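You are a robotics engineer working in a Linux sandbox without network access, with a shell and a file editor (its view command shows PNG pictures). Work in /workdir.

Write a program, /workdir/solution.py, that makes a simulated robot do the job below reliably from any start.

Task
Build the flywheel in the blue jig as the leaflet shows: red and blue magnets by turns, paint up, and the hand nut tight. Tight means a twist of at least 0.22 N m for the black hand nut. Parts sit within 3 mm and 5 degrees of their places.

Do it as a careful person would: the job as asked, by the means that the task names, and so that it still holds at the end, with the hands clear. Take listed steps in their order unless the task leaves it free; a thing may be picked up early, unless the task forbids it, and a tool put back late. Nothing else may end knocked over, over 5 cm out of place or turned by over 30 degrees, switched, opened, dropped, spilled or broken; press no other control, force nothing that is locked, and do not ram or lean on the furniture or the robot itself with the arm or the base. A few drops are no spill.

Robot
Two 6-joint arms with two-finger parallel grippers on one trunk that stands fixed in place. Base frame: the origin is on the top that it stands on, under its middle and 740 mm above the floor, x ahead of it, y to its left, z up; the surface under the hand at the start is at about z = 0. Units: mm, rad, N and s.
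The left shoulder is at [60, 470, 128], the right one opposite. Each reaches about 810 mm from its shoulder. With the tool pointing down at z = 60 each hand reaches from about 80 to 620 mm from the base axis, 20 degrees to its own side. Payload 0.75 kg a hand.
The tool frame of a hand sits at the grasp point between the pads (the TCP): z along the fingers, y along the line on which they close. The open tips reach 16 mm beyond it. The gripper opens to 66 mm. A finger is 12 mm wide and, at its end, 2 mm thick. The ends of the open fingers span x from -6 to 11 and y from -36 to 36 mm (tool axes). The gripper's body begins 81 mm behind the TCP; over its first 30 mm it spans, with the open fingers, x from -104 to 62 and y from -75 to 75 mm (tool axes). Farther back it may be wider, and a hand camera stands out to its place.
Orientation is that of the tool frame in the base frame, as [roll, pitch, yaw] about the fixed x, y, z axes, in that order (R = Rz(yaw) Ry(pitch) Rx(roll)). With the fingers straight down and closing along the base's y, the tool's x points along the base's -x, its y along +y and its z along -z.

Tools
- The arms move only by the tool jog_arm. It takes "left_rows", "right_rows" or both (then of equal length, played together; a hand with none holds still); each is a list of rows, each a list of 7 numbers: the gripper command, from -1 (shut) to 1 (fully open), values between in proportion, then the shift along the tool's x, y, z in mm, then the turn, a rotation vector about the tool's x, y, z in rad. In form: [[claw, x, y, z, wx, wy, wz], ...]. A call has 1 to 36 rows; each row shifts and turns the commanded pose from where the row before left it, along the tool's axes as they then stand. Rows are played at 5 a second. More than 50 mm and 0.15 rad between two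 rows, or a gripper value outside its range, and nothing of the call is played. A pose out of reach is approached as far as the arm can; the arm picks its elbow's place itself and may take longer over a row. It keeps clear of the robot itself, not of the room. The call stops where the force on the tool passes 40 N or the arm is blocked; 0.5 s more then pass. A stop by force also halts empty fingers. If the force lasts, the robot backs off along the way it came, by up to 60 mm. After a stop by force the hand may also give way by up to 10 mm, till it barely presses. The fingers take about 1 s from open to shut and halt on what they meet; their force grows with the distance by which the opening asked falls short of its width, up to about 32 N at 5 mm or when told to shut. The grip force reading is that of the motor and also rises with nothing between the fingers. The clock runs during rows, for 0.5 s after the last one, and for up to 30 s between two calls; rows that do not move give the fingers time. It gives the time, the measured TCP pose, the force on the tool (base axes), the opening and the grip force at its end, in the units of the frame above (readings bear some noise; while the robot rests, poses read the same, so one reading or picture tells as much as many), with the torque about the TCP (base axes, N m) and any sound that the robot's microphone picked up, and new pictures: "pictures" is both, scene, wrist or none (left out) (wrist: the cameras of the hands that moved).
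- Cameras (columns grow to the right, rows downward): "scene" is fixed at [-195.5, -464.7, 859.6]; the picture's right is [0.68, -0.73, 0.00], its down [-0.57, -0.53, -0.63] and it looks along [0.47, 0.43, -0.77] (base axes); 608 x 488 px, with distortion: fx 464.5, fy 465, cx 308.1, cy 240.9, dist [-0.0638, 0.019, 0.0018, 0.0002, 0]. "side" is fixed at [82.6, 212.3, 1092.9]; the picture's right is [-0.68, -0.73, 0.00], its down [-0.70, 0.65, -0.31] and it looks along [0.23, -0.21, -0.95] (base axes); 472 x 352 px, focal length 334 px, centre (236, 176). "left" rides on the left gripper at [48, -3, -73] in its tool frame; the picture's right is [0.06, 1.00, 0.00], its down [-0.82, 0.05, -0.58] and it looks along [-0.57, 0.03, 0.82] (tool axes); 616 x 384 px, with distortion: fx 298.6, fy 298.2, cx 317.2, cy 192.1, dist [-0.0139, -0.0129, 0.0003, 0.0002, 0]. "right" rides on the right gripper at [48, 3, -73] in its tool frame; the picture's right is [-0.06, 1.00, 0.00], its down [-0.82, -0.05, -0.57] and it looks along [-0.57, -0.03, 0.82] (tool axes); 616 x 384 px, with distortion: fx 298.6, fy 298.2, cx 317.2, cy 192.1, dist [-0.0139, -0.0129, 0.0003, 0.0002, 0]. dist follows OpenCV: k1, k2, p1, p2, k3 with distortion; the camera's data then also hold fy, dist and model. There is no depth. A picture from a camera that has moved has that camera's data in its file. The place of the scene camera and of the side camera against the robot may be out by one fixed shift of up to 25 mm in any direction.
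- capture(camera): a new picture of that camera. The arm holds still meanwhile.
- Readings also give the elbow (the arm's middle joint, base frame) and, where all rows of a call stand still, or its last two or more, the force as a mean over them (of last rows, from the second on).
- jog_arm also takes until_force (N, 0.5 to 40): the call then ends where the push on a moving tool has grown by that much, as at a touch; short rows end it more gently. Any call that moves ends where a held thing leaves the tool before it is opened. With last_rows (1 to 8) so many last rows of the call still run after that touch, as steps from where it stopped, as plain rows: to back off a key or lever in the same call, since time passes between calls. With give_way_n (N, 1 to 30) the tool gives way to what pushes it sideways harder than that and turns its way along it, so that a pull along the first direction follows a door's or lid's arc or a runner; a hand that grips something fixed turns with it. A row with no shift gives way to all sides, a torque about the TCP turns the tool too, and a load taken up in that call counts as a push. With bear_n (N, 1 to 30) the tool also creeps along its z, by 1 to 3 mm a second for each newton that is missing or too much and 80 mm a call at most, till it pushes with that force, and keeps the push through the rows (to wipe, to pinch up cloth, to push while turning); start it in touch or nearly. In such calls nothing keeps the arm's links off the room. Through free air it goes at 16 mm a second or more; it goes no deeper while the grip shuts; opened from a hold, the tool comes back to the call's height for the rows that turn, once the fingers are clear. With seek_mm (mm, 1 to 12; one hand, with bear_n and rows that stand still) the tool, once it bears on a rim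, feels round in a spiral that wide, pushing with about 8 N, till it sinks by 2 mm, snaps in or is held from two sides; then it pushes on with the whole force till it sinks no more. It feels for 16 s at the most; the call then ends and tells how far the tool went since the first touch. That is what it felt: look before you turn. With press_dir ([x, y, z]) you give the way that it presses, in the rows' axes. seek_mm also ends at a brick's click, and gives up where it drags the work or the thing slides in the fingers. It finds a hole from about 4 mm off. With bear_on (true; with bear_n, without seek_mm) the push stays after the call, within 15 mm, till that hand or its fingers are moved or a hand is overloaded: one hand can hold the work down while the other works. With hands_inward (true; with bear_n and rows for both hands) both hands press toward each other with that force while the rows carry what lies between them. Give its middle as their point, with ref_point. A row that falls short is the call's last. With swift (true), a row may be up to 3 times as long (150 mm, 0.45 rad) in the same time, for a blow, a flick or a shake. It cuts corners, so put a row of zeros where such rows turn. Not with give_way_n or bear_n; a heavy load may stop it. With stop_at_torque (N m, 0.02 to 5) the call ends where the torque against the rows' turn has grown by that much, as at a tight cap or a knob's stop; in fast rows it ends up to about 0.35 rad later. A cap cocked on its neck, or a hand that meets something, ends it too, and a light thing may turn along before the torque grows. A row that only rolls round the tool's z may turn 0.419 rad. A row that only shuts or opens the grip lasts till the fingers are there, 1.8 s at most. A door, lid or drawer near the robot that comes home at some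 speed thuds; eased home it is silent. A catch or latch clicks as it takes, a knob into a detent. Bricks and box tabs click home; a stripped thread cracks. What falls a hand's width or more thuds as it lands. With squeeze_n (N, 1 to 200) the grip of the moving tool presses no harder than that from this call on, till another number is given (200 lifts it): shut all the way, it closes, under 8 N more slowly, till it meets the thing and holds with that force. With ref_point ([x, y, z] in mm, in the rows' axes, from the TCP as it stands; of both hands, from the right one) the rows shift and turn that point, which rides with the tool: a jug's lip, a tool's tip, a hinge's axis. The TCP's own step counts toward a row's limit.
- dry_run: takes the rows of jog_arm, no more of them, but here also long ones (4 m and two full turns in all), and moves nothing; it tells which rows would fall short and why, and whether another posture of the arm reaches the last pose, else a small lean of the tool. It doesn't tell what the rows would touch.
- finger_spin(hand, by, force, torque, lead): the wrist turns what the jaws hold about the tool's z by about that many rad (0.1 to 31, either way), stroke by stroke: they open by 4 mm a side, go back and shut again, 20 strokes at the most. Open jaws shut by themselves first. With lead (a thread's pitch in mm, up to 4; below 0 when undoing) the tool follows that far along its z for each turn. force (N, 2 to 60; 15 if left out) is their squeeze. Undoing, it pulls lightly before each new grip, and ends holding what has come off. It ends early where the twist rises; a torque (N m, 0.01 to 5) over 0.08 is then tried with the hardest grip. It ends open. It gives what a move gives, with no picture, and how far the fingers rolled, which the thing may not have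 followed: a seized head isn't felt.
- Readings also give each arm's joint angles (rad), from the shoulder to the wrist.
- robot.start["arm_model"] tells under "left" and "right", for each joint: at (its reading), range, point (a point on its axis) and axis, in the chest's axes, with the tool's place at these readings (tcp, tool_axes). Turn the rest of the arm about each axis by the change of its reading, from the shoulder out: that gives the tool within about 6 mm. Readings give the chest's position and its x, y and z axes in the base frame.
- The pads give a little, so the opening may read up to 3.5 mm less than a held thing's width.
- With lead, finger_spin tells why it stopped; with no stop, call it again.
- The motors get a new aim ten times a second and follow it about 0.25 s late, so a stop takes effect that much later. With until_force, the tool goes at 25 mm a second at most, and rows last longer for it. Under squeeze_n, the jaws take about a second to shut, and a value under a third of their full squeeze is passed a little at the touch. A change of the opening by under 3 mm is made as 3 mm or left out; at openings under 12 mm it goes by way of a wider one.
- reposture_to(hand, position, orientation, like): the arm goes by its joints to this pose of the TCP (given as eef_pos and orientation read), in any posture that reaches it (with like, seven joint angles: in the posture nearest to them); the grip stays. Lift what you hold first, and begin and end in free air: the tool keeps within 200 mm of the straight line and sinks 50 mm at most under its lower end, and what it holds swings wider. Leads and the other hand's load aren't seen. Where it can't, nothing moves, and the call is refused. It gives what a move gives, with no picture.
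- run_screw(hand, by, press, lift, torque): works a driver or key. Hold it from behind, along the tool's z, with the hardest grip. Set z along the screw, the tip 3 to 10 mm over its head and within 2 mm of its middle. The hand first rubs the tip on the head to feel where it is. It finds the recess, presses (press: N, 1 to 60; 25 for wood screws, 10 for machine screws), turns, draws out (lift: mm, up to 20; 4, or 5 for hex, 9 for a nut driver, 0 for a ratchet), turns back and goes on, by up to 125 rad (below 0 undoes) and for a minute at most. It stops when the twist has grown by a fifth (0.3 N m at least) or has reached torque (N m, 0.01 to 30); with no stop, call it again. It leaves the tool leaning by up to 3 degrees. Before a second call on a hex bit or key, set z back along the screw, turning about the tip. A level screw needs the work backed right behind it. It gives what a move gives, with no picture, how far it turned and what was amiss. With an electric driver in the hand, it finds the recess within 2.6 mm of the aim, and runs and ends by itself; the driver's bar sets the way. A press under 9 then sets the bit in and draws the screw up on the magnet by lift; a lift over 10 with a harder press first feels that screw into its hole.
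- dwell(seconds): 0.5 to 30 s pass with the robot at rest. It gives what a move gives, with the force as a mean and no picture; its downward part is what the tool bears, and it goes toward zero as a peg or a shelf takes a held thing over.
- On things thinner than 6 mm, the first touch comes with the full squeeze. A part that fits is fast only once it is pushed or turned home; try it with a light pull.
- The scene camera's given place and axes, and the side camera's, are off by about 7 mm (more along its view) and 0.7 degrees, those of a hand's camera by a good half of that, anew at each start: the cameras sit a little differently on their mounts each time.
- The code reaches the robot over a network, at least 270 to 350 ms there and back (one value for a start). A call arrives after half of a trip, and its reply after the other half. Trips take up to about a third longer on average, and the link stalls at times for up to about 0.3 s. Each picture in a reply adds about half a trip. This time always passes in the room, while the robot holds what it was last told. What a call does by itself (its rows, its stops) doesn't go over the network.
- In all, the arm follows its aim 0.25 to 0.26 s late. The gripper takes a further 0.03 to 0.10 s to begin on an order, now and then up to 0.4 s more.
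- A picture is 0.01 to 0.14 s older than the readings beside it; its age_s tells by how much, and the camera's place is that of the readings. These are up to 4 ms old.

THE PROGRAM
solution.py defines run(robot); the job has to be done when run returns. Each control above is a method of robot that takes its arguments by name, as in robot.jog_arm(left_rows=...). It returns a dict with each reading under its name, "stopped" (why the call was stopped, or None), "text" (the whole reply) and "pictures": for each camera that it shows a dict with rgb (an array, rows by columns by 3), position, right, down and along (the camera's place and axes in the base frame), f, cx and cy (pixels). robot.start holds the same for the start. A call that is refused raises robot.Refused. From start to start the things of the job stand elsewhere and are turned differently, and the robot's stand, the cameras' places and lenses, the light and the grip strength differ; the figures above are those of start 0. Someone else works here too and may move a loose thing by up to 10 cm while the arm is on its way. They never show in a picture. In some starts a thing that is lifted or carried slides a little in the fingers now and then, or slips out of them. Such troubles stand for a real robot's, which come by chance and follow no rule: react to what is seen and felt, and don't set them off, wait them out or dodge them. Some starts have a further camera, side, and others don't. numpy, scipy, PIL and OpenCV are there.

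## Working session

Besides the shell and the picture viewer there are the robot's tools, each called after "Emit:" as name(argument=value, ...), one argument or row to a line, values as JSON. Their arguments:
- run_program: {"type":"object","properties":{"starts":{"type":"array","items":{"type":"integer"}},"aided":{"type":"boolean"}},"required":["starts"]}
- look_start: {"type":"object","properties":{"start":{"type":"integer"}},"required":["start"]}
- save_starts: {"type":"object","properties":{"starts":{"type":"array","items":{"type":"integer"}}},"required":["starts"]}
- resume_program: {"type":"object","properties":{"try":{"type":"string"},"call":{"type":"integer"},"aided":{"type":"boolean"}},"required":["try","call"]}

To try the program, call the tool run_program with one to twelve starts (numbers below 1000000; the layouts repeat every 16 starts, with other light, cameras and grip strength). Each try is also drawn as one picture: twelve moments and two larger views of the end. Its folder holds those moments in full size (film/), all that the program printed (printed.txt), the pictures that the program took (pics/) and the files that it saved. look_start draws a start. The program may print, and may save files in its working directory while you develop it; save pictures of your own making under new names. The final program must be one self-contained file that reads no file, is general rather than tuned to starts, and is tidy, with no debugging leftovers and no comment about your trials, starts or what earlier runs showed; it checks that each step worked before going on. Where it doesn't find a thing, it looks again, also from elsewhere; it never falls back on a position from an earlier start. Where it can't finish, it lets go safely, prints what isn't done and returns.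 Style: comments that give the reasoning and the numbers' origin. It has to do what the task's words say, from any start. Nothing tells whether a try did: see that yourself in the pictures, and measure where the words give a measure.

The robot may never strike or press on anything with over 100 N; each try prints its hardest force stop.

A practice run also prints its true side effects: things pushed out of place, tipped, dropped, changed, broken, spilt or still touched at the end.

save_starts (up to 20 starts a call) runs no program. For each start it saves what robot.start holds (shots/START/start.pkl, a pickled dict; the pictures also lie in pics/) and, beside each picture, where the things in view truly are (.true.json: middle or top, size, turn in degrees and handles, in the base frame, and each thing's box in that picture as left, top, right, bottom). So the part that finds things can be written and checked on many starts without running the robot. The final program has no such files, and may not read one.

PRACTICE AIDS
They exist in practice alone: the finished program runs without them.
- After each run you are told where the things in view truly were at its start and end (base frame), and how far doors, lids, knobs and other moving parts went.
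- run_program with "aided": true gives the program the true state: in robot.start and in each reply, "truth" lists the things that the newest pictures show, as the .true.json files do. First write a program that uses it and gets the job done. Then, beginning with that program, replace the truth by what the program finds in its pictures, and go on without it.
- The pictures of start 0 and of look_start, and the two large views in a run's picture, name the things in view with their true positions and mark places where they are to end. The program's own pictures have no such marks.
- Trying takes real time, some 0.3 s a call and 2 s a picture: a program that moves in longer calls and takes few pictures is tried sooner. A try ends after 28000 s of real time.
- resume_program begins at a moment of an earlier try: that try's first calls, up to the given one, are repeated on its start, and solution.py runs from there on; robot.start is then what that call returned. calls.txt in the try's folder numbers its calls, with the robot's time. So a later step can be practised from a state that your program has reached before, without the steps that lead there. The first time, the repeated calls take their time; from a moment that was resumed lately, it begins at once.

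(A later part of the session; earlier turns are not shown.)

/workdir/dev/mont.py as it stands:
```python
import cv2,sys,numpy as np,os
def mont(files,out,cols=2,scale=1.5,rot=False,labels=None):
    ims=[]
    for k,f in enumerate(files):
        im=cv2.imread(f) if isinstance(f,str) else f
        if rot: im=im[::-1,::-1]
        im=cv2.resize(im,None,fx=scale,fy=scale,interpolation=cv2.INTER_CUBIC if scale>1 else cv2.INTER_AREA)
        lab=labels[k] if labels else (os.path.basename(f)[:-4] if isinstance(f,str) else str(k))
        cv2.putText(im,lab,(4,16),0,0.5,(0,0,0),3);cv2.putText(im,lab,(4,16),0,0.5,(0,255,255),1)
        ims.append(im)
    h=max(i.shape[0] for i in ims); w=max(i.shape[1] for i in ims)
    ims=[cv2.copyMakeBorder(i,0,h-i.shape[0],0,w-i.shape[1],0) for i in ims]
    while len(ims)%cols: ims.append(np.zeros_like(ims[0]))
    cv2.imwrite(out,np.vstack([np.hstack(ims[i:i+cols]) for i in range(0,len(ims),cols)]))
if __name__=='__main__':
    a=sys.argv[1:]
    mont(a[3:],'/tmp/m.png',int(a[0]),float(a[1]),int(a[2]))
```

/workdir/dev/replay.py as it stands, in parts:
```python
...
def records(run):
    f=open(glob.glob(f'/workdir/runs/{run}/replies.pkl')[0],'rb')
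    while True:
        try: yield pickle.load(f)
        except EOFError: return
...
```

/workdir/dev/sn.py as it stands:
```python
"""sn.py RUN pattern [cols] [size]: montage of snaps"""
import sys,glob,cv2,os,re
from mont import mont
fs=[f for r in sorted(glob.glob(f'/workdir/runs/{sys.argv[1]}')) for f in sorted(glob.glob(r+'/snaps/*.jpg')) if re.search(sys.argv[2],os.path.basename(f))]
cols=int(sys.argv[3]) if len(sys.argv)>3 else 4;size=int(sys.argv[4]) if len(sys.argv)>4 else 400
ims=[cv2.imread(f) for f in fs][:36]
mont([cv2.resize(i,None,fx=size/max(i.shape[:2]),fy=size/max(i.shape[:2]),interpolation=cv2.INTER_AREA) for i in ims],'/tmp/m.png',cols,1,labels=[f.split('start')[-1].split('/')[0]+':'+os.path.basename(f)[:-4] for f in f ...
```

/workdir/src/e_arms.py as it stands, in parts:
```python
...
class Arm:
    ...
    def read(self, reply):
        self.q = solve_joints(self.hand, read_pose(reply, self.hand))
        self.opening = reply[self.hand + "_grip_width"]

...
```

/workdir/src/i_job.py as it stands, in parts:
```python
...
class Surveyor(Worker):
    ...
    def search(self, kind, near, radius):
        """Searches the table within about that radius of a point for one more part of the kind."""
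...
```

View /tmp/m.png

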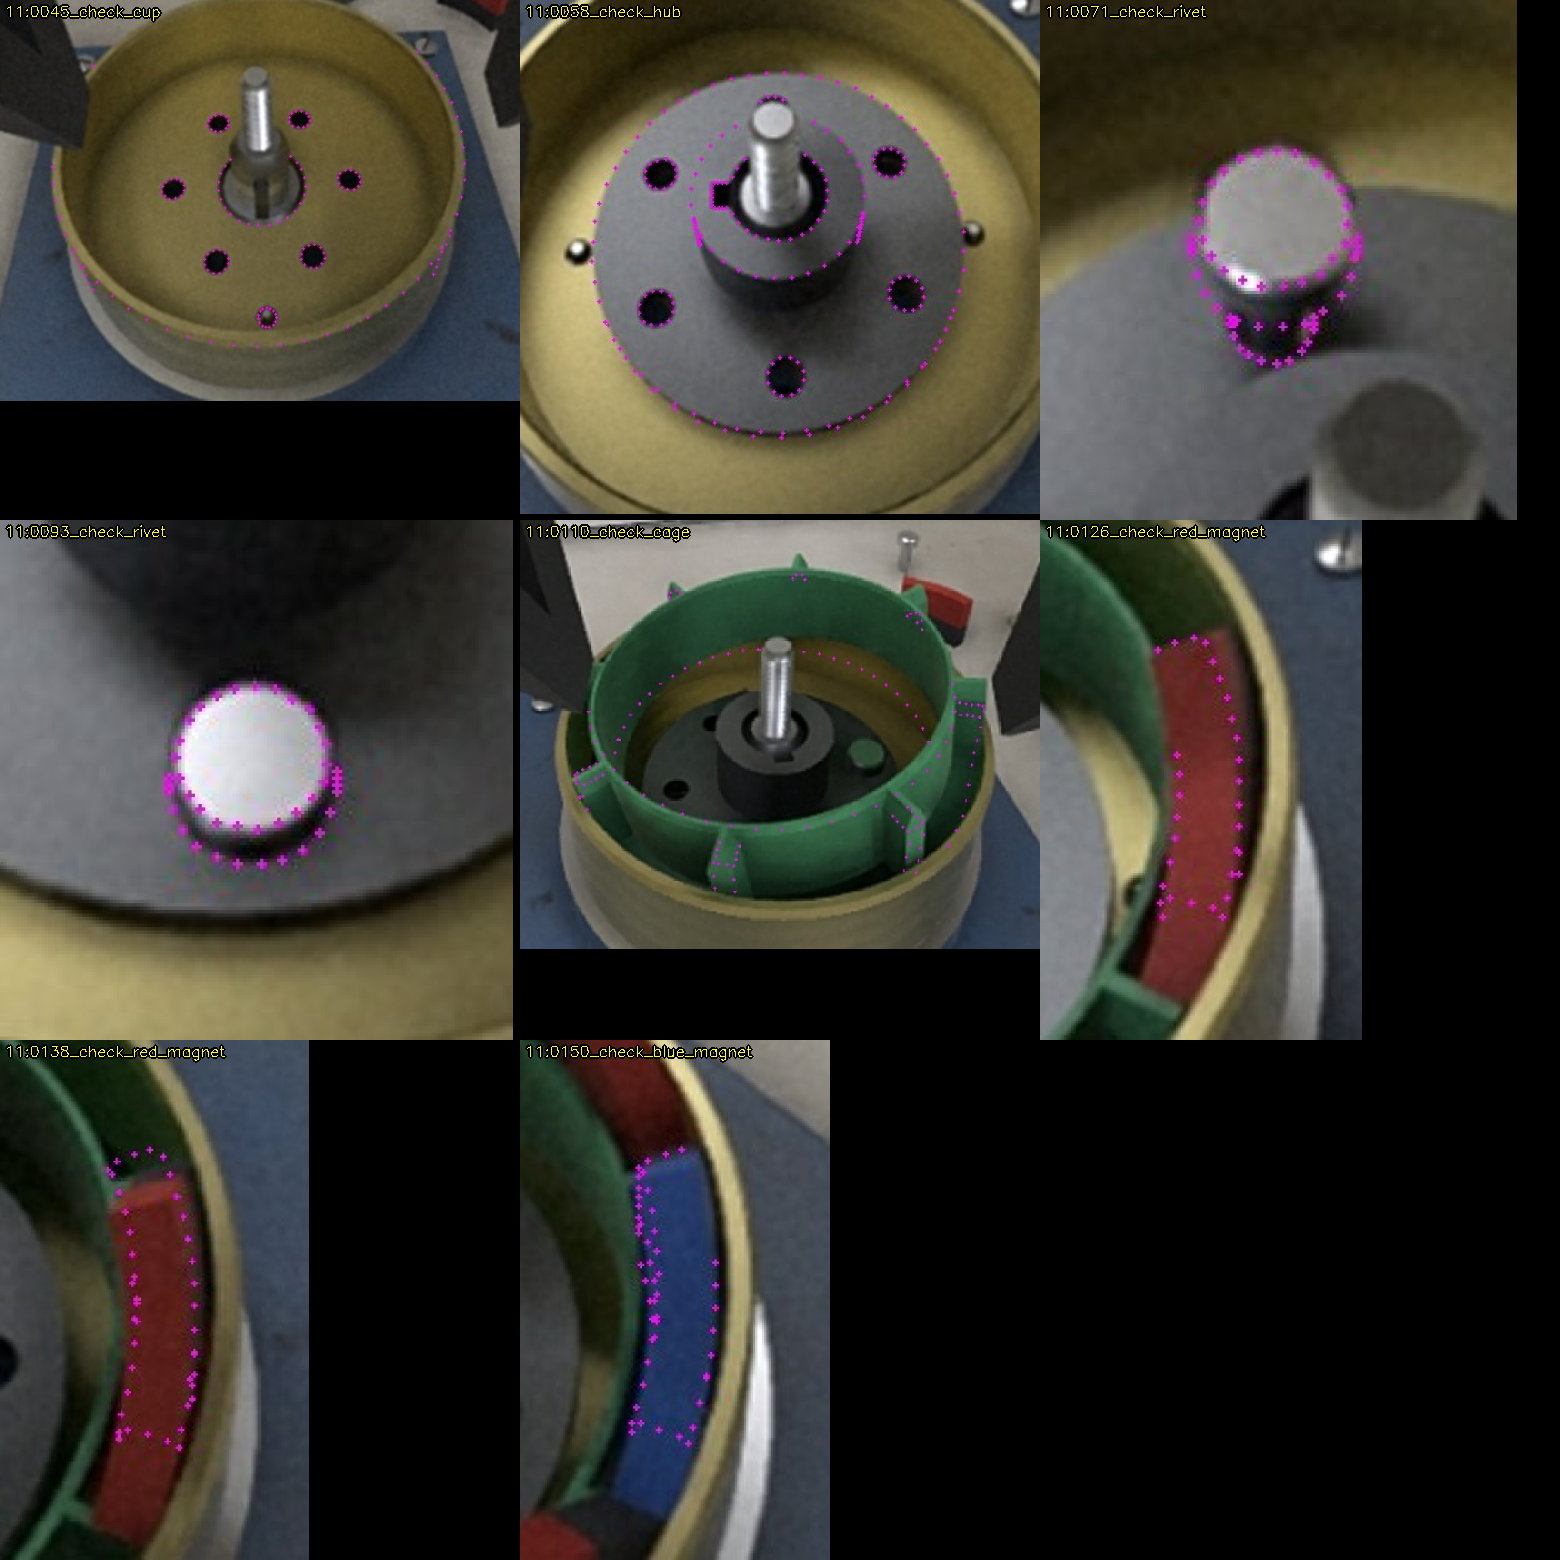

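```bash
cd /workdir; awk '($1>=66 && $1<=80) || ($1>=103 && $1<=112)' runs/014_start11/out.txt | grep -v "searched\|   fit\|marks" | cut -c1-190
```

```text
66 268 ~       truth steel rivet [321.0, -62.0, 53.0] yaw -157.0 tilt 0
66 268 ~     move 3 miss [0.8 0.7 -0.0|0.0 -0.0 0.1] dq [-0.6  3.5 -5.7 -0.   2.  -3. ] way [ 0. -1.  1. -1. -1.  1.] w 9.4
66 268    feel 0.70 1.00 [0.1 0.0 -0.1|-0.2 0.3 -0.0] 
66 268    jig 0.69 0.52 [0.1 -0.2 -0.3|0.0 0.1 -0.0]
66 268    over [0.5 0.6 21.2|-0.3 0.2 0.0]
67 270 ~       truth steel rivet [320.0, -62.0, 45.0] yaw -157.0 tilt 0
67 270 ~     move 5 miss [-0.4 0.2 1.4|0.1 -0.0 -0.0] dq [ 0.7 -3.2  0.8  0.9  0.1  1.1] way [ 0.  1.  1.  0. -1.  1.] w 9.4
67 270    feel 0.57 1.00 [0.2 -0.2 -0.2|1.5 0.2 -0.0] 
67 270    entered [0.1 -0.1 13.6|-0.4 -1.4 -0.1] of 12
68 272 ~       truth steel rivet [320.0, -63.0, 35.0] yaw -156.0 tilt 2
68 272 ~     move 3 miss [-0.3 -0.3 -0.2|-0.1 -0.0 0.0] dq [ 0.8 -0.5  1.5 -1.7  0.   0.6] way [-1.  1.  1.  1. -1. -1.] w 9.4
68 272    down [-0.3 -0.4 3.8|-0.1 -0.0 0.0] of 4.0
69 274 ~       truth steel rivet [322.0, -63.0, 43.0] yaw -149.0 tilt 5
70 276 ~     move 6 miss [-0.6 -1.6 -0.1|-0.4 0.2 0.1] dq [-0.5 -0.9  1.7 -0.5  6.5 -1.6] way [ 0. -1. -1. -1.  1.  1.] w 15.0
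71 278 ~     move 6 miss [1.2 1.1 -0.1|0.3 -0.1 -0.2] dq [-1.3  1.7 -2.5  1.4 -4.7  1.3] way [-1.  1.  1. -1. -1.  1.] w 65.5
71 278    check jig 0.55 [-0.3 -0.7 -0.1|0.2 0.2 -0.6] part 0.68 0.59 1.00 [1.4 -1.7 14.4|0.4 0.4 0.4]
71 278 PART rivet (170.3 -56.2 -0.0 t0.0 h0.0) ('right', 1.1)
72 284 ~     move 23 miss [0.9 1.1 0.6|0.4 -0.2 -0.0] dq [-0.9 -1.5  0.1 -1.1 -5.9 -0.2] way [ 1.  1.  1. -1. -1.  1.] w 65.5
72 284    plan cost 1.2 lean 1 opening 21 goal 8
73 288 ~     move 10 miss [-1.0 -0.1 0.7|0.2 0.0 0.3] dq [ 1.6 -4.2  4.1  1.1 -3.5 -3.4] way [ 1.  1.  1. -1. -1.  1.] w 20.9
74 289 ~     move 4 miss [-0.0 -0.1 0.3|-0.1 -0.2 -0.1] dq [ 2.  -0.5 -0.1 -4.9  1.   6.6] way [-1.  1.  1.  1. -1. -1.] w 20.9
75 291 ~       truth steel rivet [170.0, -54.0, 11.0] yaw 98.0 tilt 1
75 291    grip 9.4 of 11.0 off [0.1 -0.1 -0.3|0.2 -0.0 0.1] moved [0.1 -0.0 0.4|0.0 0.1 -0.0]
76 293 ~       truth steel rivet [170.0, -55.0, 38.0] yaw 99.0 tilt 1
76 293 ~     move 6 miss [0.0 -0.9 -1.4|-0.3 0.2 -0.0] dq [-1.8  2.7  0.9  2.7  1.9 -2.9] way [ 0. -1. -1.  0.  1.  0.] w 9.4
76 293    feel 0.77 1.00 [0.6 0.1 -0.9|-1.2 0.4 -0.0] *
76 293    deliver ('cost 2.3', '(0.4 -26.7 22.0 t0.0 h30.4)')
77 298 ~       truth steel rivet [321.0, -116.0, 67.0] yaw 129.0 tilt 0
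77 298 ~     move 21 miss [0.3 -0.1 0.8|0.0 -0.1 0.1] dq [-0.3 -1.3 -0.9 -0.8  1.1 -1.1] way [-1.  1.  1. -1. -1.  1.] w 9.4
77 298    feel 0.68 1.00 [0.3 -0.0 -0.2|-0.2 0.5 -0.0] 
77 298    jig 0.68 0.46 [-0.2 -0.4 -0.2|0.3 0.1 -0.0]
77 298    over [0.6 -0.2 35.4|-0.8 0.1 0.1]
78 300 ~       truth steel rivet [320.0, -115.0, 53.0] yaw 129.0 tilt 1
78 300 ~     move 5 miss [-0.7 1.2 0.6|0.1 -0.1 0.2] dq [ 2.9 -0.9 -0.6  0.1 -1.4  0. ] way [-1.   1.   1.   0.7 -1.  -0.4] w 9.4
78 300    feel 0.64 1.00 [-0.0 -0.0 -0.1|0.3 -0.1 0.0] 
78 300    jig 0.73 0.42 [-0.4 -0.3 -0.1|0.5 0.0 -0.0]
78 300    over [-0.4 1.2 21.7|0.2 -0.3 0.1]
79 302 ~       truth steel rivet [320.0, -114.0, 50.0] yaw 131.0 tilt 1
79 302 ~     move 4 miss [-0.1 2.6 5.7|0.6 -0.2 0.1] dq [ 2.4 -7.6 -8.3  3.   5.8 -1.2] way [-1.   1.   1.   0.9 -1.  -0.8] w 9.4
79 302    feel 0.64 1.00 [-0.3 -0.0 0.1|0.0 -0.8 0.0] 
79 302    entered [0.0 3.3 17.5|1.4 -0.2 0.1] of 12
80 304 ~       truth steel rivet [318.0, -117.0, 51.0] yaw 131.0 tilt 2
80 304 ~     move 4 miss [-1.8 -0.4 -2.6|0.1 0.3 0.1] dq [ 0.3  0.9  7.9  5.9 -6.1 -4.3] way [ 1.  1. -1. -1.  1.  1.] w 9.4
80 304    feel 0.62 1.00 [-0.0 -0.2 0.1|1.1 0.2 0.0] 
80 304    jig 0.76 0.40 [-0.3 -0.3 -0.4|0.4 0.0 0.0]
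80 304    over [-1.6 -0.3 18.5|-0.1 -0.8 0.1]
103 362 ~       truth magnet cage [319.0, -90.0, 80.0] yaw 90.0 tilt 1
103 362 ~     move 3 miss [-0.7 -0.0 -1.0|0.3 0.1 -0.0] dq [-1.6  6.1 -8.5  1.3  7.6  0.2] way [ 1.  1. -1.  1.  1. -1.] w 1.6
103 362    feel 0.54 0.73 [0.0 0.0 0.0|0.1 0.0 -0.0] 
103 362    jig 0.60 0.74 [-0.2 -1.0 0.4|0.4 -0.2 -0.4]
103 362    over [-0.7 0.6 32.4|0.2 -0.1 0.1]
104 364 ~       truth magnet cage [320.0, -93.0, 81.0] yaw 90.0 tilt 0
104 364 ~     move 5 miss [-0.2 -2.2 7.8|-0.6 -0.2 -0.0] dq [ -1.5   6.1 -37.6  -0.5  20.3   2.6] way [ 1. -1.  1. -1. -1. -1.] w 1.6
104 364    feel 0.53 0.73 [-0.0 -0.0 -0.0|-0.0 -0.1 0.0] 
104 364    entered [-0.0 -2.5 33.3|-0.6 -0.3 -0.1] of 25
105 366 ~       truth magnet cage [319.0, -91.0, 82.0] yaw 90.0 tilt 1
105 366 ~     move 3 miss [-0.5 -0.7 -0.1|0.1 0.0 -0.2] dq [ -1.4   7.7 -14.7   0.4   8.6   2.9] way [ 1.  1. -1.  0.  1.  1.] w 1.6
105 366    feel 0.52 0.73 [-0.0 0.0 -0.1|-0.1 -0.1 -0.0] 
105 366    jig 0.61 0.73 [-0.3 -0.9 -0.2|0.5 -0.3 -0.4]
105 366    over [-0.5 -0.7 34.5|0.1 -0.0 -0.2]
106 368 ~       truth steel rivet [320.0, -118.0, 33.0] yaw 143.0 tilt 0
106 368 ~       truth magnet cage [321.0, -91.0, 74.0] yaw 90.0 tilt 0
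106 368 ~     move 6 miss [0.8 0.1 0.6|-0.3 0.0 0.1] dq [ 2.2 -2.6  2.8 -2.6 -3.7 -1.2] way [ 1. -1.  1. -1. -1. -1.] w 1.6
106 368    feel 0.52 0.72 [0.1 -0.1 -0.6|0.9 0.2 0.0] 
106 368    entered [0.7 -0.4 26.4|-1.1 0.3 -0.0] of 25
107 370 ~       truth flywheel hub [320.0, -91.0, 46.0] yaw -91.0 tilt 0
107 370 ~       truth magnet cage [320.0, -90.0, 65.0] yaw 89.0 tilt 9
107 370 ~     move 6 miss [0.8 1.9 7.9|-0.2 -0.0 0.1] dq [  3.  -15.    2.3  -1.    8.3   2.7] way [-1.  1.  1.  1. -1. -1.] w 2.3
107 370    down [0.9 1.7 10.6|-0.2 -0.0 0.1] of 2.5
109 374 ~     move 6 miss [0.1 -0.0 0.6|-0.2 -0.0 0.2] dq [ 0.4 -3.2  3.8 -0.8 -3.4 -4.4] way [ 0. -1. -1.  0.  1.  1.] w 6.7
110 377 ~     move 9 miss [-0.2 -0.0 -2.1|-0.1 0.2 -0.1] dq [ 1.3 -2.1 10.  -4.6 -8.6 -0.3] way [-1. -1.  1.  1. -1.  1.] w 66.0
110 377    check jig 0.61 [-0.2 -0.4 0.0|0.1 -0.5 -0.2] part 0.40 0.29 0.92 [0.4 0.7 16.7|-2.8 0.5 -0.1]
110 377 PART red magnet (311.7 -254.8 5.0 t0.0 h0.0) ('right', 1.4)
111 383 ~     move 22 miss [-1.4 -0.2 -0.0|0.0 0.2 0.1] dq [-1.  -1.9  1.7  0.2  4.4 -2.4] way [ 1. -1.  1. -1.  1.  1.] w 66.0
112 388 ~     move 21 miss [1.3 1.1 0.4|0.0 -0.1 0.1] dq [ 0.3  3.4 -5.8 -0.4  0.7 -0.9] way [ 1.  1. -1. -1. -1. -1.] w 65.8
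112 388    plan cost 1.4 lean 0 opening 16.2 goal 0
```

```bash
cd /workdir/dev; export OMP_NUM_THREADS=1; cat replay.py | head -12; cat pic.py; python3 - <<'E'
from replay import records
R=list(records('014_start11'))
for i in list(range(66,74))+[77,78,91,92,93]:
    n,kw,r=R[i]
    print(i,r['time_s'],[ (t['centre'],t.get('tilt')) for t in r.get('truth') or [] if 'rivet' in t['name']], r.get('right_grip_width'), r.get('right_contact_force'))
print(R[69][1]); print(R[69][2]['text'][:900])
E
```

```text
"""replay.py RUN [upto]: runs the current sources against a run's recorded replies; keeps the job in `job`"""
import sys,glob,pickle,os,time
sys.path.insert(0,'/workdir/dev')
def records(run):
    f=open(glob.glob(f'/workdir/runs/{run}/replies.pkl')[0],'rb')
    while True:
        try: yield pickle.load(f)
        except EOFError: return
class Done(BaseException): pass
class Robot:
    class Refused(Exception): pass
    def __init__(s,run,upto): s.it=records(run);s.start=next(s.it)[2];s.n=0;s.upto=upto
"""pic.py RUN n1,n2,.. [cols] [scale] [x0 y0 x1 y1]: recorded hand pictures"""
from replay import *
from mont import mont
ns=[int(x) for x in sys.argv[2].split(',')];ims=[];lab=[]
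for n,(name,kw,r) in enumerate(records(sys.argv[1])):
    if n in ns:
        for k,p in (r.get('pictures') or {}).items():
            im=p['rgb'][::-1,::-1,::-1]
            if len(sys.argv)>5: a=[int(x) for x in sys.argv[5:9]];im=im[a[1]:a[3],a[0]:a[2]]
            ims.append(im.copy());lab.append(f'{n} {k}')
mont(ims,'/tmp/m.png',int(sys.argv[3]) if len(sys.argv)>3 else 2,float(sys.argv[4]) if len(sys.argv)>4 else 1.3,labels=lab)
66 267.9 [([321.0, -62.0, 53.0], 0), ([303.0, -458.0, 11.0], 0), ([170.0, -54.0, 11.0], 0), ([394.0, -363.0, 11.0], 0), ([472.0, -393.0, 11.0], 0), ([475.0, -197.0, 11.0], 0)] 9.4 [8.6, 14.3, -0.6]
67 270.0 [([320.0, -62.0, 45.0], 0), ([303.0, -458.0, 11.0], 0), ([170.0, -54.0, 11.0], 0), ([394.0, -363.0, 11.0], 0), ([472.0, -393.0, 11.0], 0), ([475.0, -197.0, 11.0], 0)] 9.4 [1.3, 2.4, 3.6]
68 271.9 [([320.0, -63.0, 35.0], 2), ([303.0, -458.0, 11.0], 0), ([170.0, -54.0, 11.0], 0), ([394.0, -363.0, 11.0], 0), ([472.0, -393.0, 11.0], 0), ([475.0, -197.0, 11.0], 0)] 9.4 [-2.1, -3.2, 1.7]
69 273.6 [([322.0, -63.0, 43.0], 5), ([303.0, -458.0, 11.0], 0), ([170.0, -54.0, 11.0], 0), ([394.0, -363.0, 11.0], 0), ([472.0, -393.0, 11.0], 0), ([475.0, -197.0, 11.0], 0)] 15.0 [0.7, -0.4, 3.4]
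70 275.8 [([322.0, -63.0, 43.0], 5), ([303.0, -458.0, 11.0], 0), ([170.0, -54.0, 11.0], 0), ([394.0, -363.0, 11.0], 0), ([472.0, -393.0, 11.0], 0), ([475.0, -197.0, 11.0], 0)] 15.0 [0.0, 1.1, -6.5]
71 278.2 [([322.0, -63.0, 43.0], 5), ([303.0, -458.0, 11.0], 0), ([170.0, -54.0, 11.0], 0), ([394.0, -363.0, 11.0], 0), ([472.0, -393.0, 11.0], 0), ([475.0, -197.0, 11.0], 0)] 65.5 [0.6, 1.2, 4.4]
72 284.1 [([322.0, -63.0, 43.0], 5), ([303.0, -458.0, 11.0], 0), ([170.0, -54.0, 11.0], 0), ([394.0, -363.0, 11.0], 0), ([472.0, -393.0, 11.0], 0), ([475.0, -197.0, 11.0], 0)] 65.5 [0.1, 0.3, 4.1]
73 287.5 [([322.0, -63.0, 43.0], 5), ([303.0, -458.0, 11.0], 0), ([170.0, -54.0, 11.0], 0), ([394.0, -363.0, 11.0], 0), ([472.0, -393.0, 11.0], 0), ([475.0, -197.0, 11.0], 0)] 20.9 [1.1, 1.3, 4.8]
77 298.2 [([322.0, -63.0, 43.0], 5), ([303.0, -458.0, 11.0], 0), ([321.0, -116.0, 67.0], 0), ([394.0, -363.0, 11.0], 0), ([472.0, -393.0, 11.0], 0), ([475.0, -197.0, 11.0], 0)] 9.4 [2.2, 2.5, 4.9]
78 300.4 [([322.0, -63.0, 43.0], 5), ([303.0, -458.0, 11.0], 0), ([320.0, -115.0, 53.0], 1), ([394.0, -363.0, 11.0], 0), ([472.0, -393.0, 11.0], 0), ([475.0, -197.0, 11.0], 0)] 9.4 [1.9, 1.3, 4.5]
91 325.9 [([40.0, -95.0, 4.0], 80), ([303.0, -458.0, 11.0], 0), ([320.0, -117.0, 33.0], 0), ([394.0, -363.0, 11.0], 0), ([472.0, -393.0, 11.0], 0), ([475.0, -197.0, 11.0], 0)] 15.4 [-1.1, -0.2, -1.8]
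92 328.2 [([72.0, -89.0, 4.0], 80), ([303.0, -458.0, 11.0], 0), ([320.0, -117.0, 33.0], 0), ([394.0, -363.0, 11.0], 0), ([472.0, -393.0, 11.0], 0), ([475.0, -197.0, 11.0], 0)] 15.4 [0.2, 0.7, -6.5]
93 330.4 [([72.0, -89.0, 4.0], 80), ([303.0, -458.0, 11.0], 0), ([320.0, -117.0, 33.0], 0), ([394.0, -363.0, 11.0], 0), ([472.0, -393.0, 11.0], 0), ([475.0, -197.0, 11.0], 0)] 65.8 [-0.8, -0.8, 3.0]
{'right_rows': [[-1.0, -1.5943102489405945, 0.5957619426808378, -8.033141566586835, 0.00796475176202311, -0.011837444772493608, -0.001944727034528144], [-1.0, 0.0, 0.0, 0.0, 0.0, 0.0, 0.0], [-0.5303030303030303, 0.0, 0.0, 0.0, 0.0, 0.0, 0.0]]}
time_s: 273.6
left_eef_pos: [293.8, 474.4, 198.9]
left_orientation: [3.121, -0.019, 3.128]
left_contact_force: [0.8, 0.6, 0.2]
left_mean force: [0.31, 0.03, -0.02]
left_moment: [0.02, -0.02, 0.0]
left_grip_width: 66.0
left_gripper_force: 0.0
left_joint angles: [0.0, -0.396, 0.0, 2.066, -0.023, 1.492, -0.014]
left_elbow: [-1.0, 469.8, 427.9]
right_eef_pos: [323.4, -59.1, 64.3]
right_orientation: [3.119, 0.019, -1.833]
right_contact_force: [0.7, -0.4, 3.4]
right_mean force: [-0.13, -0.8, 3.89]
right_moment: [-0.31, 0.09, -0.01]
right_grip_width: 15.0
right_gripper_force: 0.1
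right_joint angles: [0.99, 0.524, 0.0, 1.368, 0.03, 1.241, -0.33]
right_elbow: [170.9, -302.0, 358.0]
right joints allow a turn about the tool's z of: [3.316, -2.618]
chest position: [-0.1, 0.0, 127.9]
chest axes: [[1.0, 0.0, 0.0], [0.0, 1.0, 0.0], [0.0, 0.0, 1.0]]
```

```bash
cd /workdir/dev; export OMP_NUM_THREADS=1; python3 - <<'E'
from replay import records
import numpy as np
np.set_printoptions(precision=2,suppress=True,linewidth=200)
R=list(records('014_start11'))
for i in list(range(66,72)):
    n,kw,r=R[i]
    print(i,r['time_s'],r['right_eef_pos'],r['right_joint angles'], r['right_contact_force'],r['stopped']); print(np.array(kw['right_rows'])[:,:4].T)
# all relax calls
import glob,os
for run in ['014_start8','014_start9','014_start10','014_start11','014_start12']:
    R=list(records(run));out=[]
    for i in range(2,len(R)):
        n,kw,r=R[i]
        for h in ('left','right'):
            rows=kw.get(h+'_rows')
            if rows and len(rows)<=4 and rows[0][0]==-1 and rows[-1][0]>-1:
                out.append("%d:%.1f/%.1f"%(i,-sum(x[3] for x in rows),r[h+'_eef_pos'][2]-R[i-1][2][h+'_eef_pos'][2]))
    print(run,*out)
E
```

```text
66 267.9 [322.9, -59.7, 74.2] [1.0, 0.518, 0.0, 1.339, 0.003, 1.29, -0.311] [8.6, 14.3, -0.6] None
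[[ -1.    -1.    -1.  ]
 [ -2.06   1.69   0.  ]
 [ -0.1    0.41   0.  ]
 [-13.98   1.2    0.  ]]
67 270.0 [322.0, -60.2, 66.4] [1.0, 0.518, 0.0, 1.368, 0.005, 1.251, -0.311] [1.3, 2.4, 3.6] None
[[-1.   -1.   -1.   -1.   -1.  ]
 [-0.74  0.87  1.85  0.01  0.  ]
 [-0.08  0.26  0.5  -0.01  0.  ]
 [-0.03  2.27 17.54  2.67  0.  ]]
68 271.9 [322.3, -60.6, 56.7] [0.99, 0.534, 0.0, 1.375, 0.03, 1.236, -0.33] [-2.1, -3.2, 1.7] None
[[-1.   -1.   -1.  ]
 [ 0.08  0.01  0.01]
 [-0.18 -0.41 -0.35]
 [-1.36  5.55  3.93]]
69 273.6 [323.4, -59.1, 64.3] [0.99, 0.524, 0.0, 1.368, 0.03, 1.241, -0.33] [0.7, -0.4, 3.4] None
[[-1.   -1.   -0.53]
 [-1.59  0.    0.  ]
 [ 0.6   0.    0.  ]
 [-8.03  0.    0.  ]]
70 275.8 [322.6, -60.9, 114.2] [0.99, 0.476, 0.0, 1.272, 0.028, 1.391, -0.326] [0.0, 1.1, -6.5] None
[[ -0.53  -0.53  -0.53  -0.53  -0.53  -0.53]
 [ -3.3   -0.18  -0.18  -0.17  -0.15  -0.01]
 [ -1.21   0.24   0.3    0.29   0.18   0.1 ]
 [-16.02 -11.07 -13.56 -12.84  -8.63  -3.96]]
71 278.2 [325.2, -69.4, 92.1] [0.983, 0.475, 0.0, 1.353, 0.007, 1.314, -0.325] [0.6, 1.2, 4.4] None
[[ 1.    1.    1.    1.    1.    1.  ]
 [ 2.82  3.54  3.77  2.16  0.64  0.  ]
 [-0.75 -1.64 -1.69 -0.72  0.18  0.  ]
 [ 3.72  6.82  7.36  9.75 10.91  0.  ]]
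014_start8 38:2.3/-0.2 70:-0.3/-0.5 84:9.0/-0.1 96:9.1/-0.3 109:7.4/0.4 124:10.3/-0.1 137:10.8/0.0 150:11.4/-0.2 163:-6.8/0.4 177:7.3/6.0 190:-3.8/0.2 209:11.5/0.0
014_start9 38:4.6/0.0 49:2.3/-0.4 61:0.2/-0.8 73:4.9/0.0 86:5.5/-0.4 99:4.1/-0.6
014_start10 45:3.8/0.0 59:8.1/-0.2 71:4.4/0.2 83:4.6/-0.5 99:8.8/0.2 112:8.9/-0.6 124:5.1/0.3 136:9.6/0.1
014_start11 43:4.0/-0.1 56:7.2/0.0 69:8.0/7.6 91:5.2/-0.1 108:17.9/-2.5 124:18.6/-0.1 136:18.7/-0.1 148:19.4/0.1
014_start12 37:4.9/0.1 50:-10.0/0.0 65:7.2/0.1 83:5.2/0.4 109:8.0/0.1 121:9.8/0.0 135:10.9/0.0 174:8.6/0.7 192:12.7/-0.1 207:-5.7/0.1 223:-4.2/-0.2 247:14.5/0.0
```

```bash
cd /workdir; awk '($1>=68 && $1<=111)' runs/014_start12/out.txt | grep -v "searched\|   fit\|marks\|  move\| jig 0" | cut -c1-130 | head -70; cd dev; python3 sn.py 014_start12 '00(7[4-9]|8[0-5])_feel|0085_check' 5 300
```

```text
68 259    plan cost 1.2 lean 0 opening 21 goal 23
72 268 ~       truth steel rivet [344.0, -547.0, 11.0] yaw 179.0 tilt 1
72 268    grip 9.5 of 11.0 off [-0.3 -0.1 0.6|0.1 -0.2 0.0] moved [0.4 -0.1 -0.0|0.1 0.1 -0.3]
73 270 ~       truth steel rivet [343.0, -547.0, 37.0] yaw 179.0 tilt 1
73 270    feel 0.79 1.00 [-0.2 0.1 0.0|-1.4 -0.6 0.0] *
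73 270    deliver ('cost 1.9', '(-0.5 27.4 22.0 t0.0 h75.5)')
74 277 ~       truth steel rivet [318.0, -61.0, 69.0] yaw -105.0 tilt 1
74 277    feel 0.59 1.00 [0.1 0.1 -0.5|-0.4 0.1 0.0] 
74 277    over [-1.0 1.4 36.7|0.2 0.3 0.2]
75 279 ~       truth steel rivet [319.0, -62.0, 55.0] yaw -106.0 tilt 1
75 279    feel 0.68 1.00 [-1.7 0.1 -1.4|0.2 -15.9 0.1] *
75 279    over [-0.5 5.0 24.6|16.2 -0.1 0.5]
76 282 ~       truth steel rivet [320.0, -65.0, 52.0] yaw -107.0 tilt 15
76 282    feel 0.52 1.00 [0.2 -0.0 0.1|-0.3 -0.7 -0.0] 
76 282    over [-0.0 -0.8 20.5|0.5 0.4 -0.3]
77 284 ~       truth steel rivet [320.0, -64.0, 49.0] yaw -107.0 tilt 24
77 284    feel 0.52 1.00 [-0.4 -0.0 0.1|0.1 0.9 -0.0] 
77 284    entered [0.7 2.4 16.9|-0.3 -0.8 0.3] of 12
78 286 ~       truth steel rivet [320.0, -67.0, 53.0] yaw -108.0 tilt 24
78 286    feel 0.53 1.00 [0.2 0.1 0.0|-0.4 0.7 -0.1] 
78 286    over [0.3 -1.1 20.2|-0.9 0.4 -0.1]
79 288 ~       truth steel rivet [320.0, -64.0, 49.0] yaw -109.0 tilt 31
79 288    feel 0.66 1.00 [3.8 -0.3 1.1|1.5 30.1 0.2] *
79 288    entered [1.2 -6.9 17.0|-29.6 -2.2 -1.0] of 12
80 293 ~       truth steel rivet [320.0, -63.0, 53.0] yaw -105.0 tilt 1
80 293    feel 0.86 1.00 [-0.0 -0.0 -0.1|0.6 -0.5 -0.1] 
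80 293    over [0.6 0.1 19.8|0.4 -0.8 -0.2]
81 295    feel 0.00 0.00 [0.0 0.0 0.0|0.0 0.0 0.0] 
81 295    entered [1.6 0.3 13.2|0.2 -0.2 0.1] of 12
82 296    down [-1.5 -0.7 11.0|-0.2 0.4 0.1] of 11.5
85 303 PART rivet (469.6 -260.9 -0.0 t0.0 h0.0) ('right', 1.1)
86 308    plan cost 1.1 lean 0 opening 21 goal 7
89 315 ~       truth steel rivet [468.0, -263.0, 11.0] yaw 29.0 tilt 1
89 315    grip 9.3 of 11.0 off [-1.2 0.1 -0.3|-0.1 -0.1 -0.1] moved [0.1 0.2 0.5|-0.0 -0.0 -0.0]
90 317 ~       truth steel rivet [466.0, -264.0, 37.0] yaw 29.0 tilt 1
90 317 ~       truth steel rivet [320.0, -63.0, 33.0] yaw -111.0 tilt 0
90 317    feel 0.75 1.00 [0.2 -0.2 -0.0|0.8 -0.4 -0.0] *
90 317    deliver ('cost 1.7', '(-0.0 -26.6 22.0 t0.0 h15.5)')
91 321 ~       truth steel rivet [319.0, -116.0, 65.0] yaw 45.0 tilt 1
91 321    feel 0.48 1.00 [0.4 0.2 0.1|-0.3 0.4 0.0] 
91 321    over [-0.4 -0.1 34.7|-0.4 0.3 -0.1]
92 324 ~       truth steel rivet [321.0, -115.0, 52.0] yaw 45.0 tilt 0
92 324    feel 0.47 1.00 [-0.1 -0.1 -0.1|0.8 -0.8 -0.0] 
92 324    over [1.4 0.8 21.2|0.7 -1.0 0.0]
93 325 ~       truth steel rivet [320.0, -118.0, 51.0] yaw 45.0 tilt 1
93 325    feel 0.57 1.00 [0.1 -0.0 0.0|0.5 0.7 0.0] 
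93 325    over [0.2 -1.9 20.0|-0.7 -0.5 0.1]
94 327 ~       truth steel rivet [320.0, -116.0, 53.0] yaw 45.0 tilt 2
94 327    feel 0.52 1.00 [-0.1 0.0 0.1|-0.1 -0.1 -0.0] 
94 327    over [0.2 0.3 22.3|-0.0 -0.1 0.1]
95 329 ~       truth steel rivet [321.0, -114.0, 50.0] yaw 45.0 tilt 5
95 329    feel 0.47 1.00 [-0.2 -0.0 -0.1|-1.0 -0.9 -0.0] 
95 329    entered [2.2 3.4 18.6|1.7 0.5 0.2] of 12
96 331 ~       truth steel rivet [319.0, -118.0, 52.0] yaw 45.0 tilt 6
96 331    feel 0.73 1.00 [-1.8 0.0 -0.5|0.2 -12.1 0.0] *
96 331    over [-0.1 3.5 21.4|12.0 0.1 -0.0]
97 334 ~       truth steel rivet [319.0, -120.0, 51.0] yaw 43.0 tilt 18
97 334    feel 0.76 1.00 [-2.4 -0.1 0.1|0.0 -11.6 0.0] *
97 334    over [-0.2 4.0 19.6|11.7 -0.0 -0.5]
98 337 ~       truth steel rivet [319.0, -121.0, 54.0] yaw 41.0 tilt 30
98 337    feel 0.52 1.00 [-0.0 -0.0 0.3|-0.0 0.2 0.0] 
98 337    over [-0.4 -0.1 20.7|-0.2 -0.2 0.0]
99 339 ~       truth steel rivet [320.0, -120.0, 50.0] yaw 41.0 tilt 29
99 339    feel 0.73 1.00 [-0.4 -0.0 0.7|0.3 0.2 0.1] *
99 339    entered [0.1 2.1 16.8|0.1 -0.5 0.0] of 12
100 341 ~       truth steel rivet [320.0, -122.0, 54.0] yaw 41.0 tilt 29
100 341    feel 0.57 1.00 [-0.0 -0.0 0.2|-0.2 0.3 -0.0] 
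100 341    over [0.5 -0.3 20.6|-0.2 0.1 0.1]
101 343 ~       truth steel rivet [321.0, -120.0, 50.0] yaw 41.0 tilt 29
101 343    feel 0.78 1.00 [-0.2 -0.0 0.3|-0.0 -0.0 -0.0] *
9
```

View /tmp/m.png

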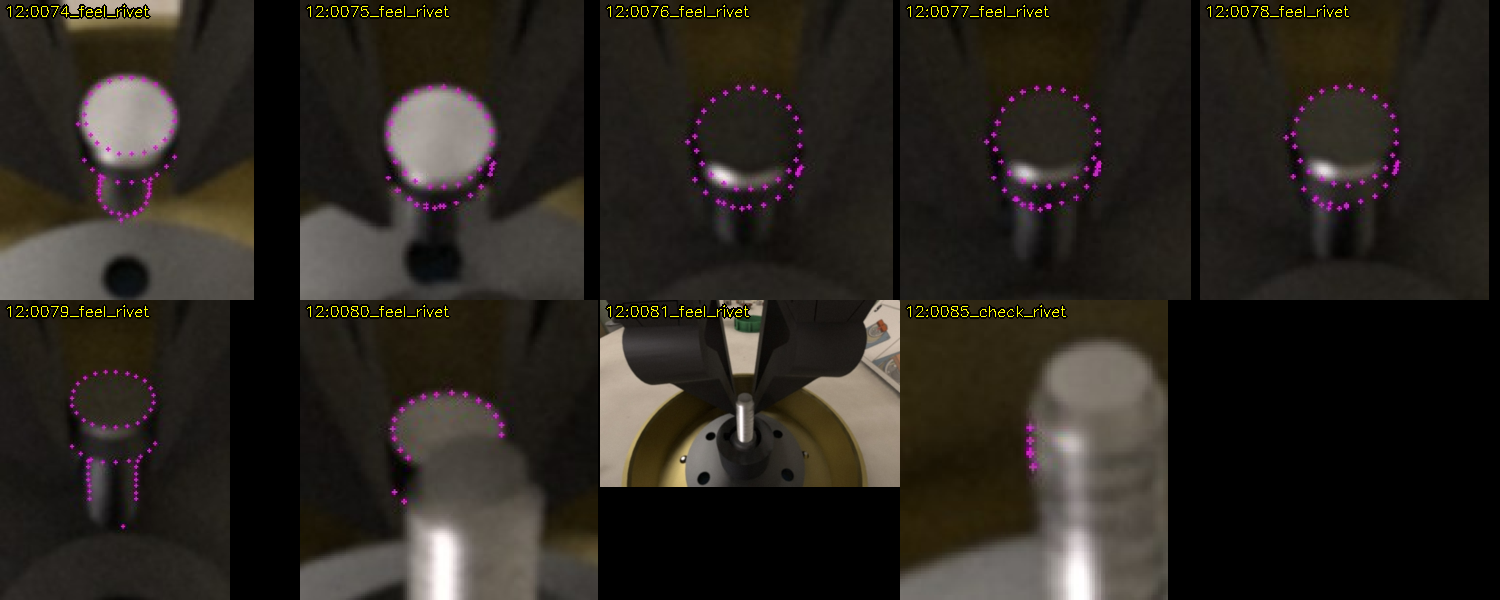

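```bash
cd /workdir/dev; export OMP_NUM_THREADS=1; cat > mvstat.py <<'E'
import re,glob,sys,numpy as np
np.set_printoptions(precision=2,suppress=True,linewidth=200)
S={}
for f in sorted(glob.glob(f'/workdir/runs/{sys.argv[1]}_start*/out.txt')):
    L=open(f).read().splitlines();prev=None;mv={}
    tag={}
    for l in L:
        c=l.split()[0]
        if ' move ' in l:
            m=re.search(r'move (\d+) miss \[(.*?)\|(.*?)\] dq \[(.*?)\] way \[(.*?)\]',l)
            mv[int(c)]=(int(m[1]),np.array(m[2].split(),float),np.array(m[4].split(),float),np.array(m[5].split(),float))
        for k in ('over','entered','down','grip'):
            if f'  {k} ' in l and c.isdigit(): tag[int(c)]=k
    for c,(n,miss,dq,way) in mv.items():
        if tag.get(c)=='over' and c-1 in mv and n<9 and tag.get(c-1)in('over','entered'):
            pw=mv[c-1][3];key=(tag[c-1],'rev23' if (pw[1:3]*way[1:3]<=0).any() else 'same',int(way[1]),int(way[2]))
            S.setdefault(key,[]).append(np.r_[miss,dq])
        if tag.get(c)=='over' and tag.get(c-1) is None: S.setdefault(('travel','',0,0),[]).append(np.r_[miss,dq])
for k,v in sorted(S.items()):
    v=np.array(v);print(k,len(v),'mean',v.mean(0),'sd',v.std(0))
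E
python3 mvstat.py 014; grep -h "feel.*\*" ../runs/014_start*/out.txt | awk '{print}' | wc -l; for s in 8 9 10 11 12; do echo start $s; awk '/ grip /{g=$1} /feel.*\*/{ if ($1>g+1) print }' ../runs/014_start$s/out.txt | cut -c1-90; done
```

```text
('entered', 'rev23', -1, -1) 17 mean [-0.11 -0.21  0.09 -0.06 -0.07 -0.31  0.21  1.46 -0.01] sd [0.4  0.59 1.19 1.28 1.92 5.84 2.65 4.89 2.96]
('entered', 'rev23', -1, 1) 6 mean [-0.03  0.25 -0.78  0.8   1.88 -0.47 -1.27 -0.43  0.67] sd [0.44 0.79 0.52 0.93 1.56 3.84 1.6  3.34 1.97]
('entered', 'rev23', 0, -1) 1 mean [-0.9 -0.5  0.5 -2.7  0.7 -2.4  8.4  7.9 -3.4] sd [0. 0. 0. 0. 0. 0. 0. 0. 0.]
('entered', 'rev23', 1, -1) 22 mean [-0.29 -0.23 -0.71 -0.09  1.01  0.44  0.6   0.19 -0.59] sd [0.49 0.48 1.15 1.1  3.4  5.7  2.24 4.79 2.84]
('entered', 'same', 1, 1) 1 mean [ 0.5  0.4  0.  -1.4  1.4 -3.1  2.2  0.1  3.3] sd [0. 0. 0. 0. 0. 0. 0. 0. 0.]
('over', 'rev23', -1, 0) 1 mean [-0.2 -0.2 -1.4  0.1  3.   0.8  0.1 -0.5  0.2] sd [0. 0. 0. 0. 0. 0. 0. 0. 0.]
('over', 'rev23', -1, 1) 15 mean [ 0.03  0.19  0.4   0.13  1.07 -3.33 -0.46  0.49  0.83] sd [0.52 1.01 1.39 1.31 2.14 6.12 3.6  4.96 3.44]
('over', 'rev23', 0, -1) 1 mean [-0.2  0.2  1.1  1.9 -1.  -2.4 -3.1  3.6  0.6] sd [0. 0. 0. 0. 0. 0. 0. 0. 0.]
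('over', 'rev23', 0, 0) 1 mean [-0.1  0.4  0.  -0.8  0.5 -0.7  3.7 -0.5 -1.5] sd [0. 0. 0. 0. 0. 0. 0. 0. 0.]
('over', 'rev23', 0, 1) 3 mean [-0.93  1.13  0.    2.4   0.7  -1.53  0.17  1.43  2.3 ] sd [0.59 0.53 2.49 1.2  1.24 9.08 2.62 4.78 1.19]
('over', 'rev23', 1, -1) 8 mean [-0.25 -0.48 -0.4  -0.9  -1.92  4.89 -0.33 -1.06 -0.84] sd [0.83 0.74 1.27 0.72 3.17 8.33 2.45 4.9  2.54]
('over', 'rev23', 1, 1) 8 mean [-0.01  0.12 -0.39  0.81 -0.71  2.59 -0.61 -3.78 -0.21] sd [0.55 0.39 0.84 0.8  2.37 2.16 1.76 2.99 3.03]
('over', 'same', -1, 1) 5 mean [-0.18  0.14 -0.04 -0.86  0.34 -0.68 -0.44 -0.26 -1.9 ] sd [0.88 0.36 1.38 0.58 4.44 7.28 3.38 6.14 1.36]
('over', 'same', 0, 1) 3 mean [ 0.4  -0.03  1.27 -0.2  -2.2  -0.37 -1.23 -0.53  2.17] sd [0.45 0.54 2.57 0.73 2.24 4.42 1.14 1.76 2.  ]
('over', 'same', 1, -1) 3 mean [-0.13 -0.13 -0.7  -0.43  3.23 -3.33 -0.7   3.27  1.93] sd [0.6  0.42 0.42 0.83 2.33 4.82 1.59 3.55 1.43]
('over', 'same', 1, 1) 29 mean [ 0.18  0.19  0.27  0.16 -0.15 -0.69 -0.52 -0.53  0.35] sd [0.66 0.69 1.23 1.56 3.16 4.43 3.36 3.92 3.67]
('travel', '', 0, 0) 47 mean [ 0.03 -0.08  0.34 -0.03 -0.14 -0.95  0.03  0.23  0.3 ] sd [1.03 0.9  1.65 2.09 4.9  7.85 2.76 4.97 2.77]
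70
start 8
50 213    feel 0.79 0.62 [-0.0 -0.1 -3.1|3.8 0.5 -0.0] *
51 216    feel 0.81 0.63 [0.2 0.2 3.1|-3.9 -0.3 0.1] *
56 226    feel 0.79 0.62 [-0.1 -0.2 -2.9|3.6 0.1 -0.1] *
57 228    feel 0.80 0.63 [0.1 0.2 3.2|-3.7 -0.2 -0.0] *
63 240    feel 0.84 0.61 [0.2 0.0 -2.7|4.8 -1.3 -0.1] *
66 246    feel 0.71 0.62 [-0.1 0.1 3.5|-3.2 0.2 -0.1] *
start 9
84 319    feel 0.71 1.00 [-2.1 -0.3 -1.2|0.9 -11.2 0.1] *
start 10
40 199    feel 0.80 0.86 [1.4 0.4 5.2|-0.8 -0.2 0.7] *
95 346    feel 0.43 0.61 [0.5 1.1 -0.6|-0.7 1.3 0.2] *
97 351    feel 0.40 0.54 [0.3 -1.6 -0.8|3.7 -4.4 0.5] *
start 11
101 358    feel 0.54 0.73 [0.3 0.0 0.6|0.8 -1.4 -0.6] *
120 408    feel 0.60 1.00 [1.7 -0.0 -0.1|-1.3 8.9 0.8] *
start 12
75 279    feel 0.68 1.00 [-1.7 0.1 -1.4|0.2 -15.9 0.1] *
79 288    feel 0.66 1.00 [3.8 -0.3 1.1|1.5 30.1 0.2] *
96 331    feel 0.73 1.00 [-1.8 0.0 -0.5|0.2 -12.1 0.0] *
97 334    feel 0.76 1.00 [-2.4 -0.1 0.1|0.0 -11.6 0.0] *
99 339    feel 0.73 1.00 [-0.4 -0.0 0.7|0.3 0.2 0.1] *
101 343    feel 0.78 1.00 [-0.2 -0.0 0.3|-0.0 -0.0 -0.0] *
102 344    feel 0.76 1.00 [-0.3 -0.0 0.4|0.2 -0.2 0.0] *
103 346    feel 0.75 1.00 [-0.2 -0.0 0.2|-0.0 -0.3 -0.0] *
104 348    feel 0.75 1.00 [-0.2 -0.0 0.3|0.2 -0.3 0.1] *
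```

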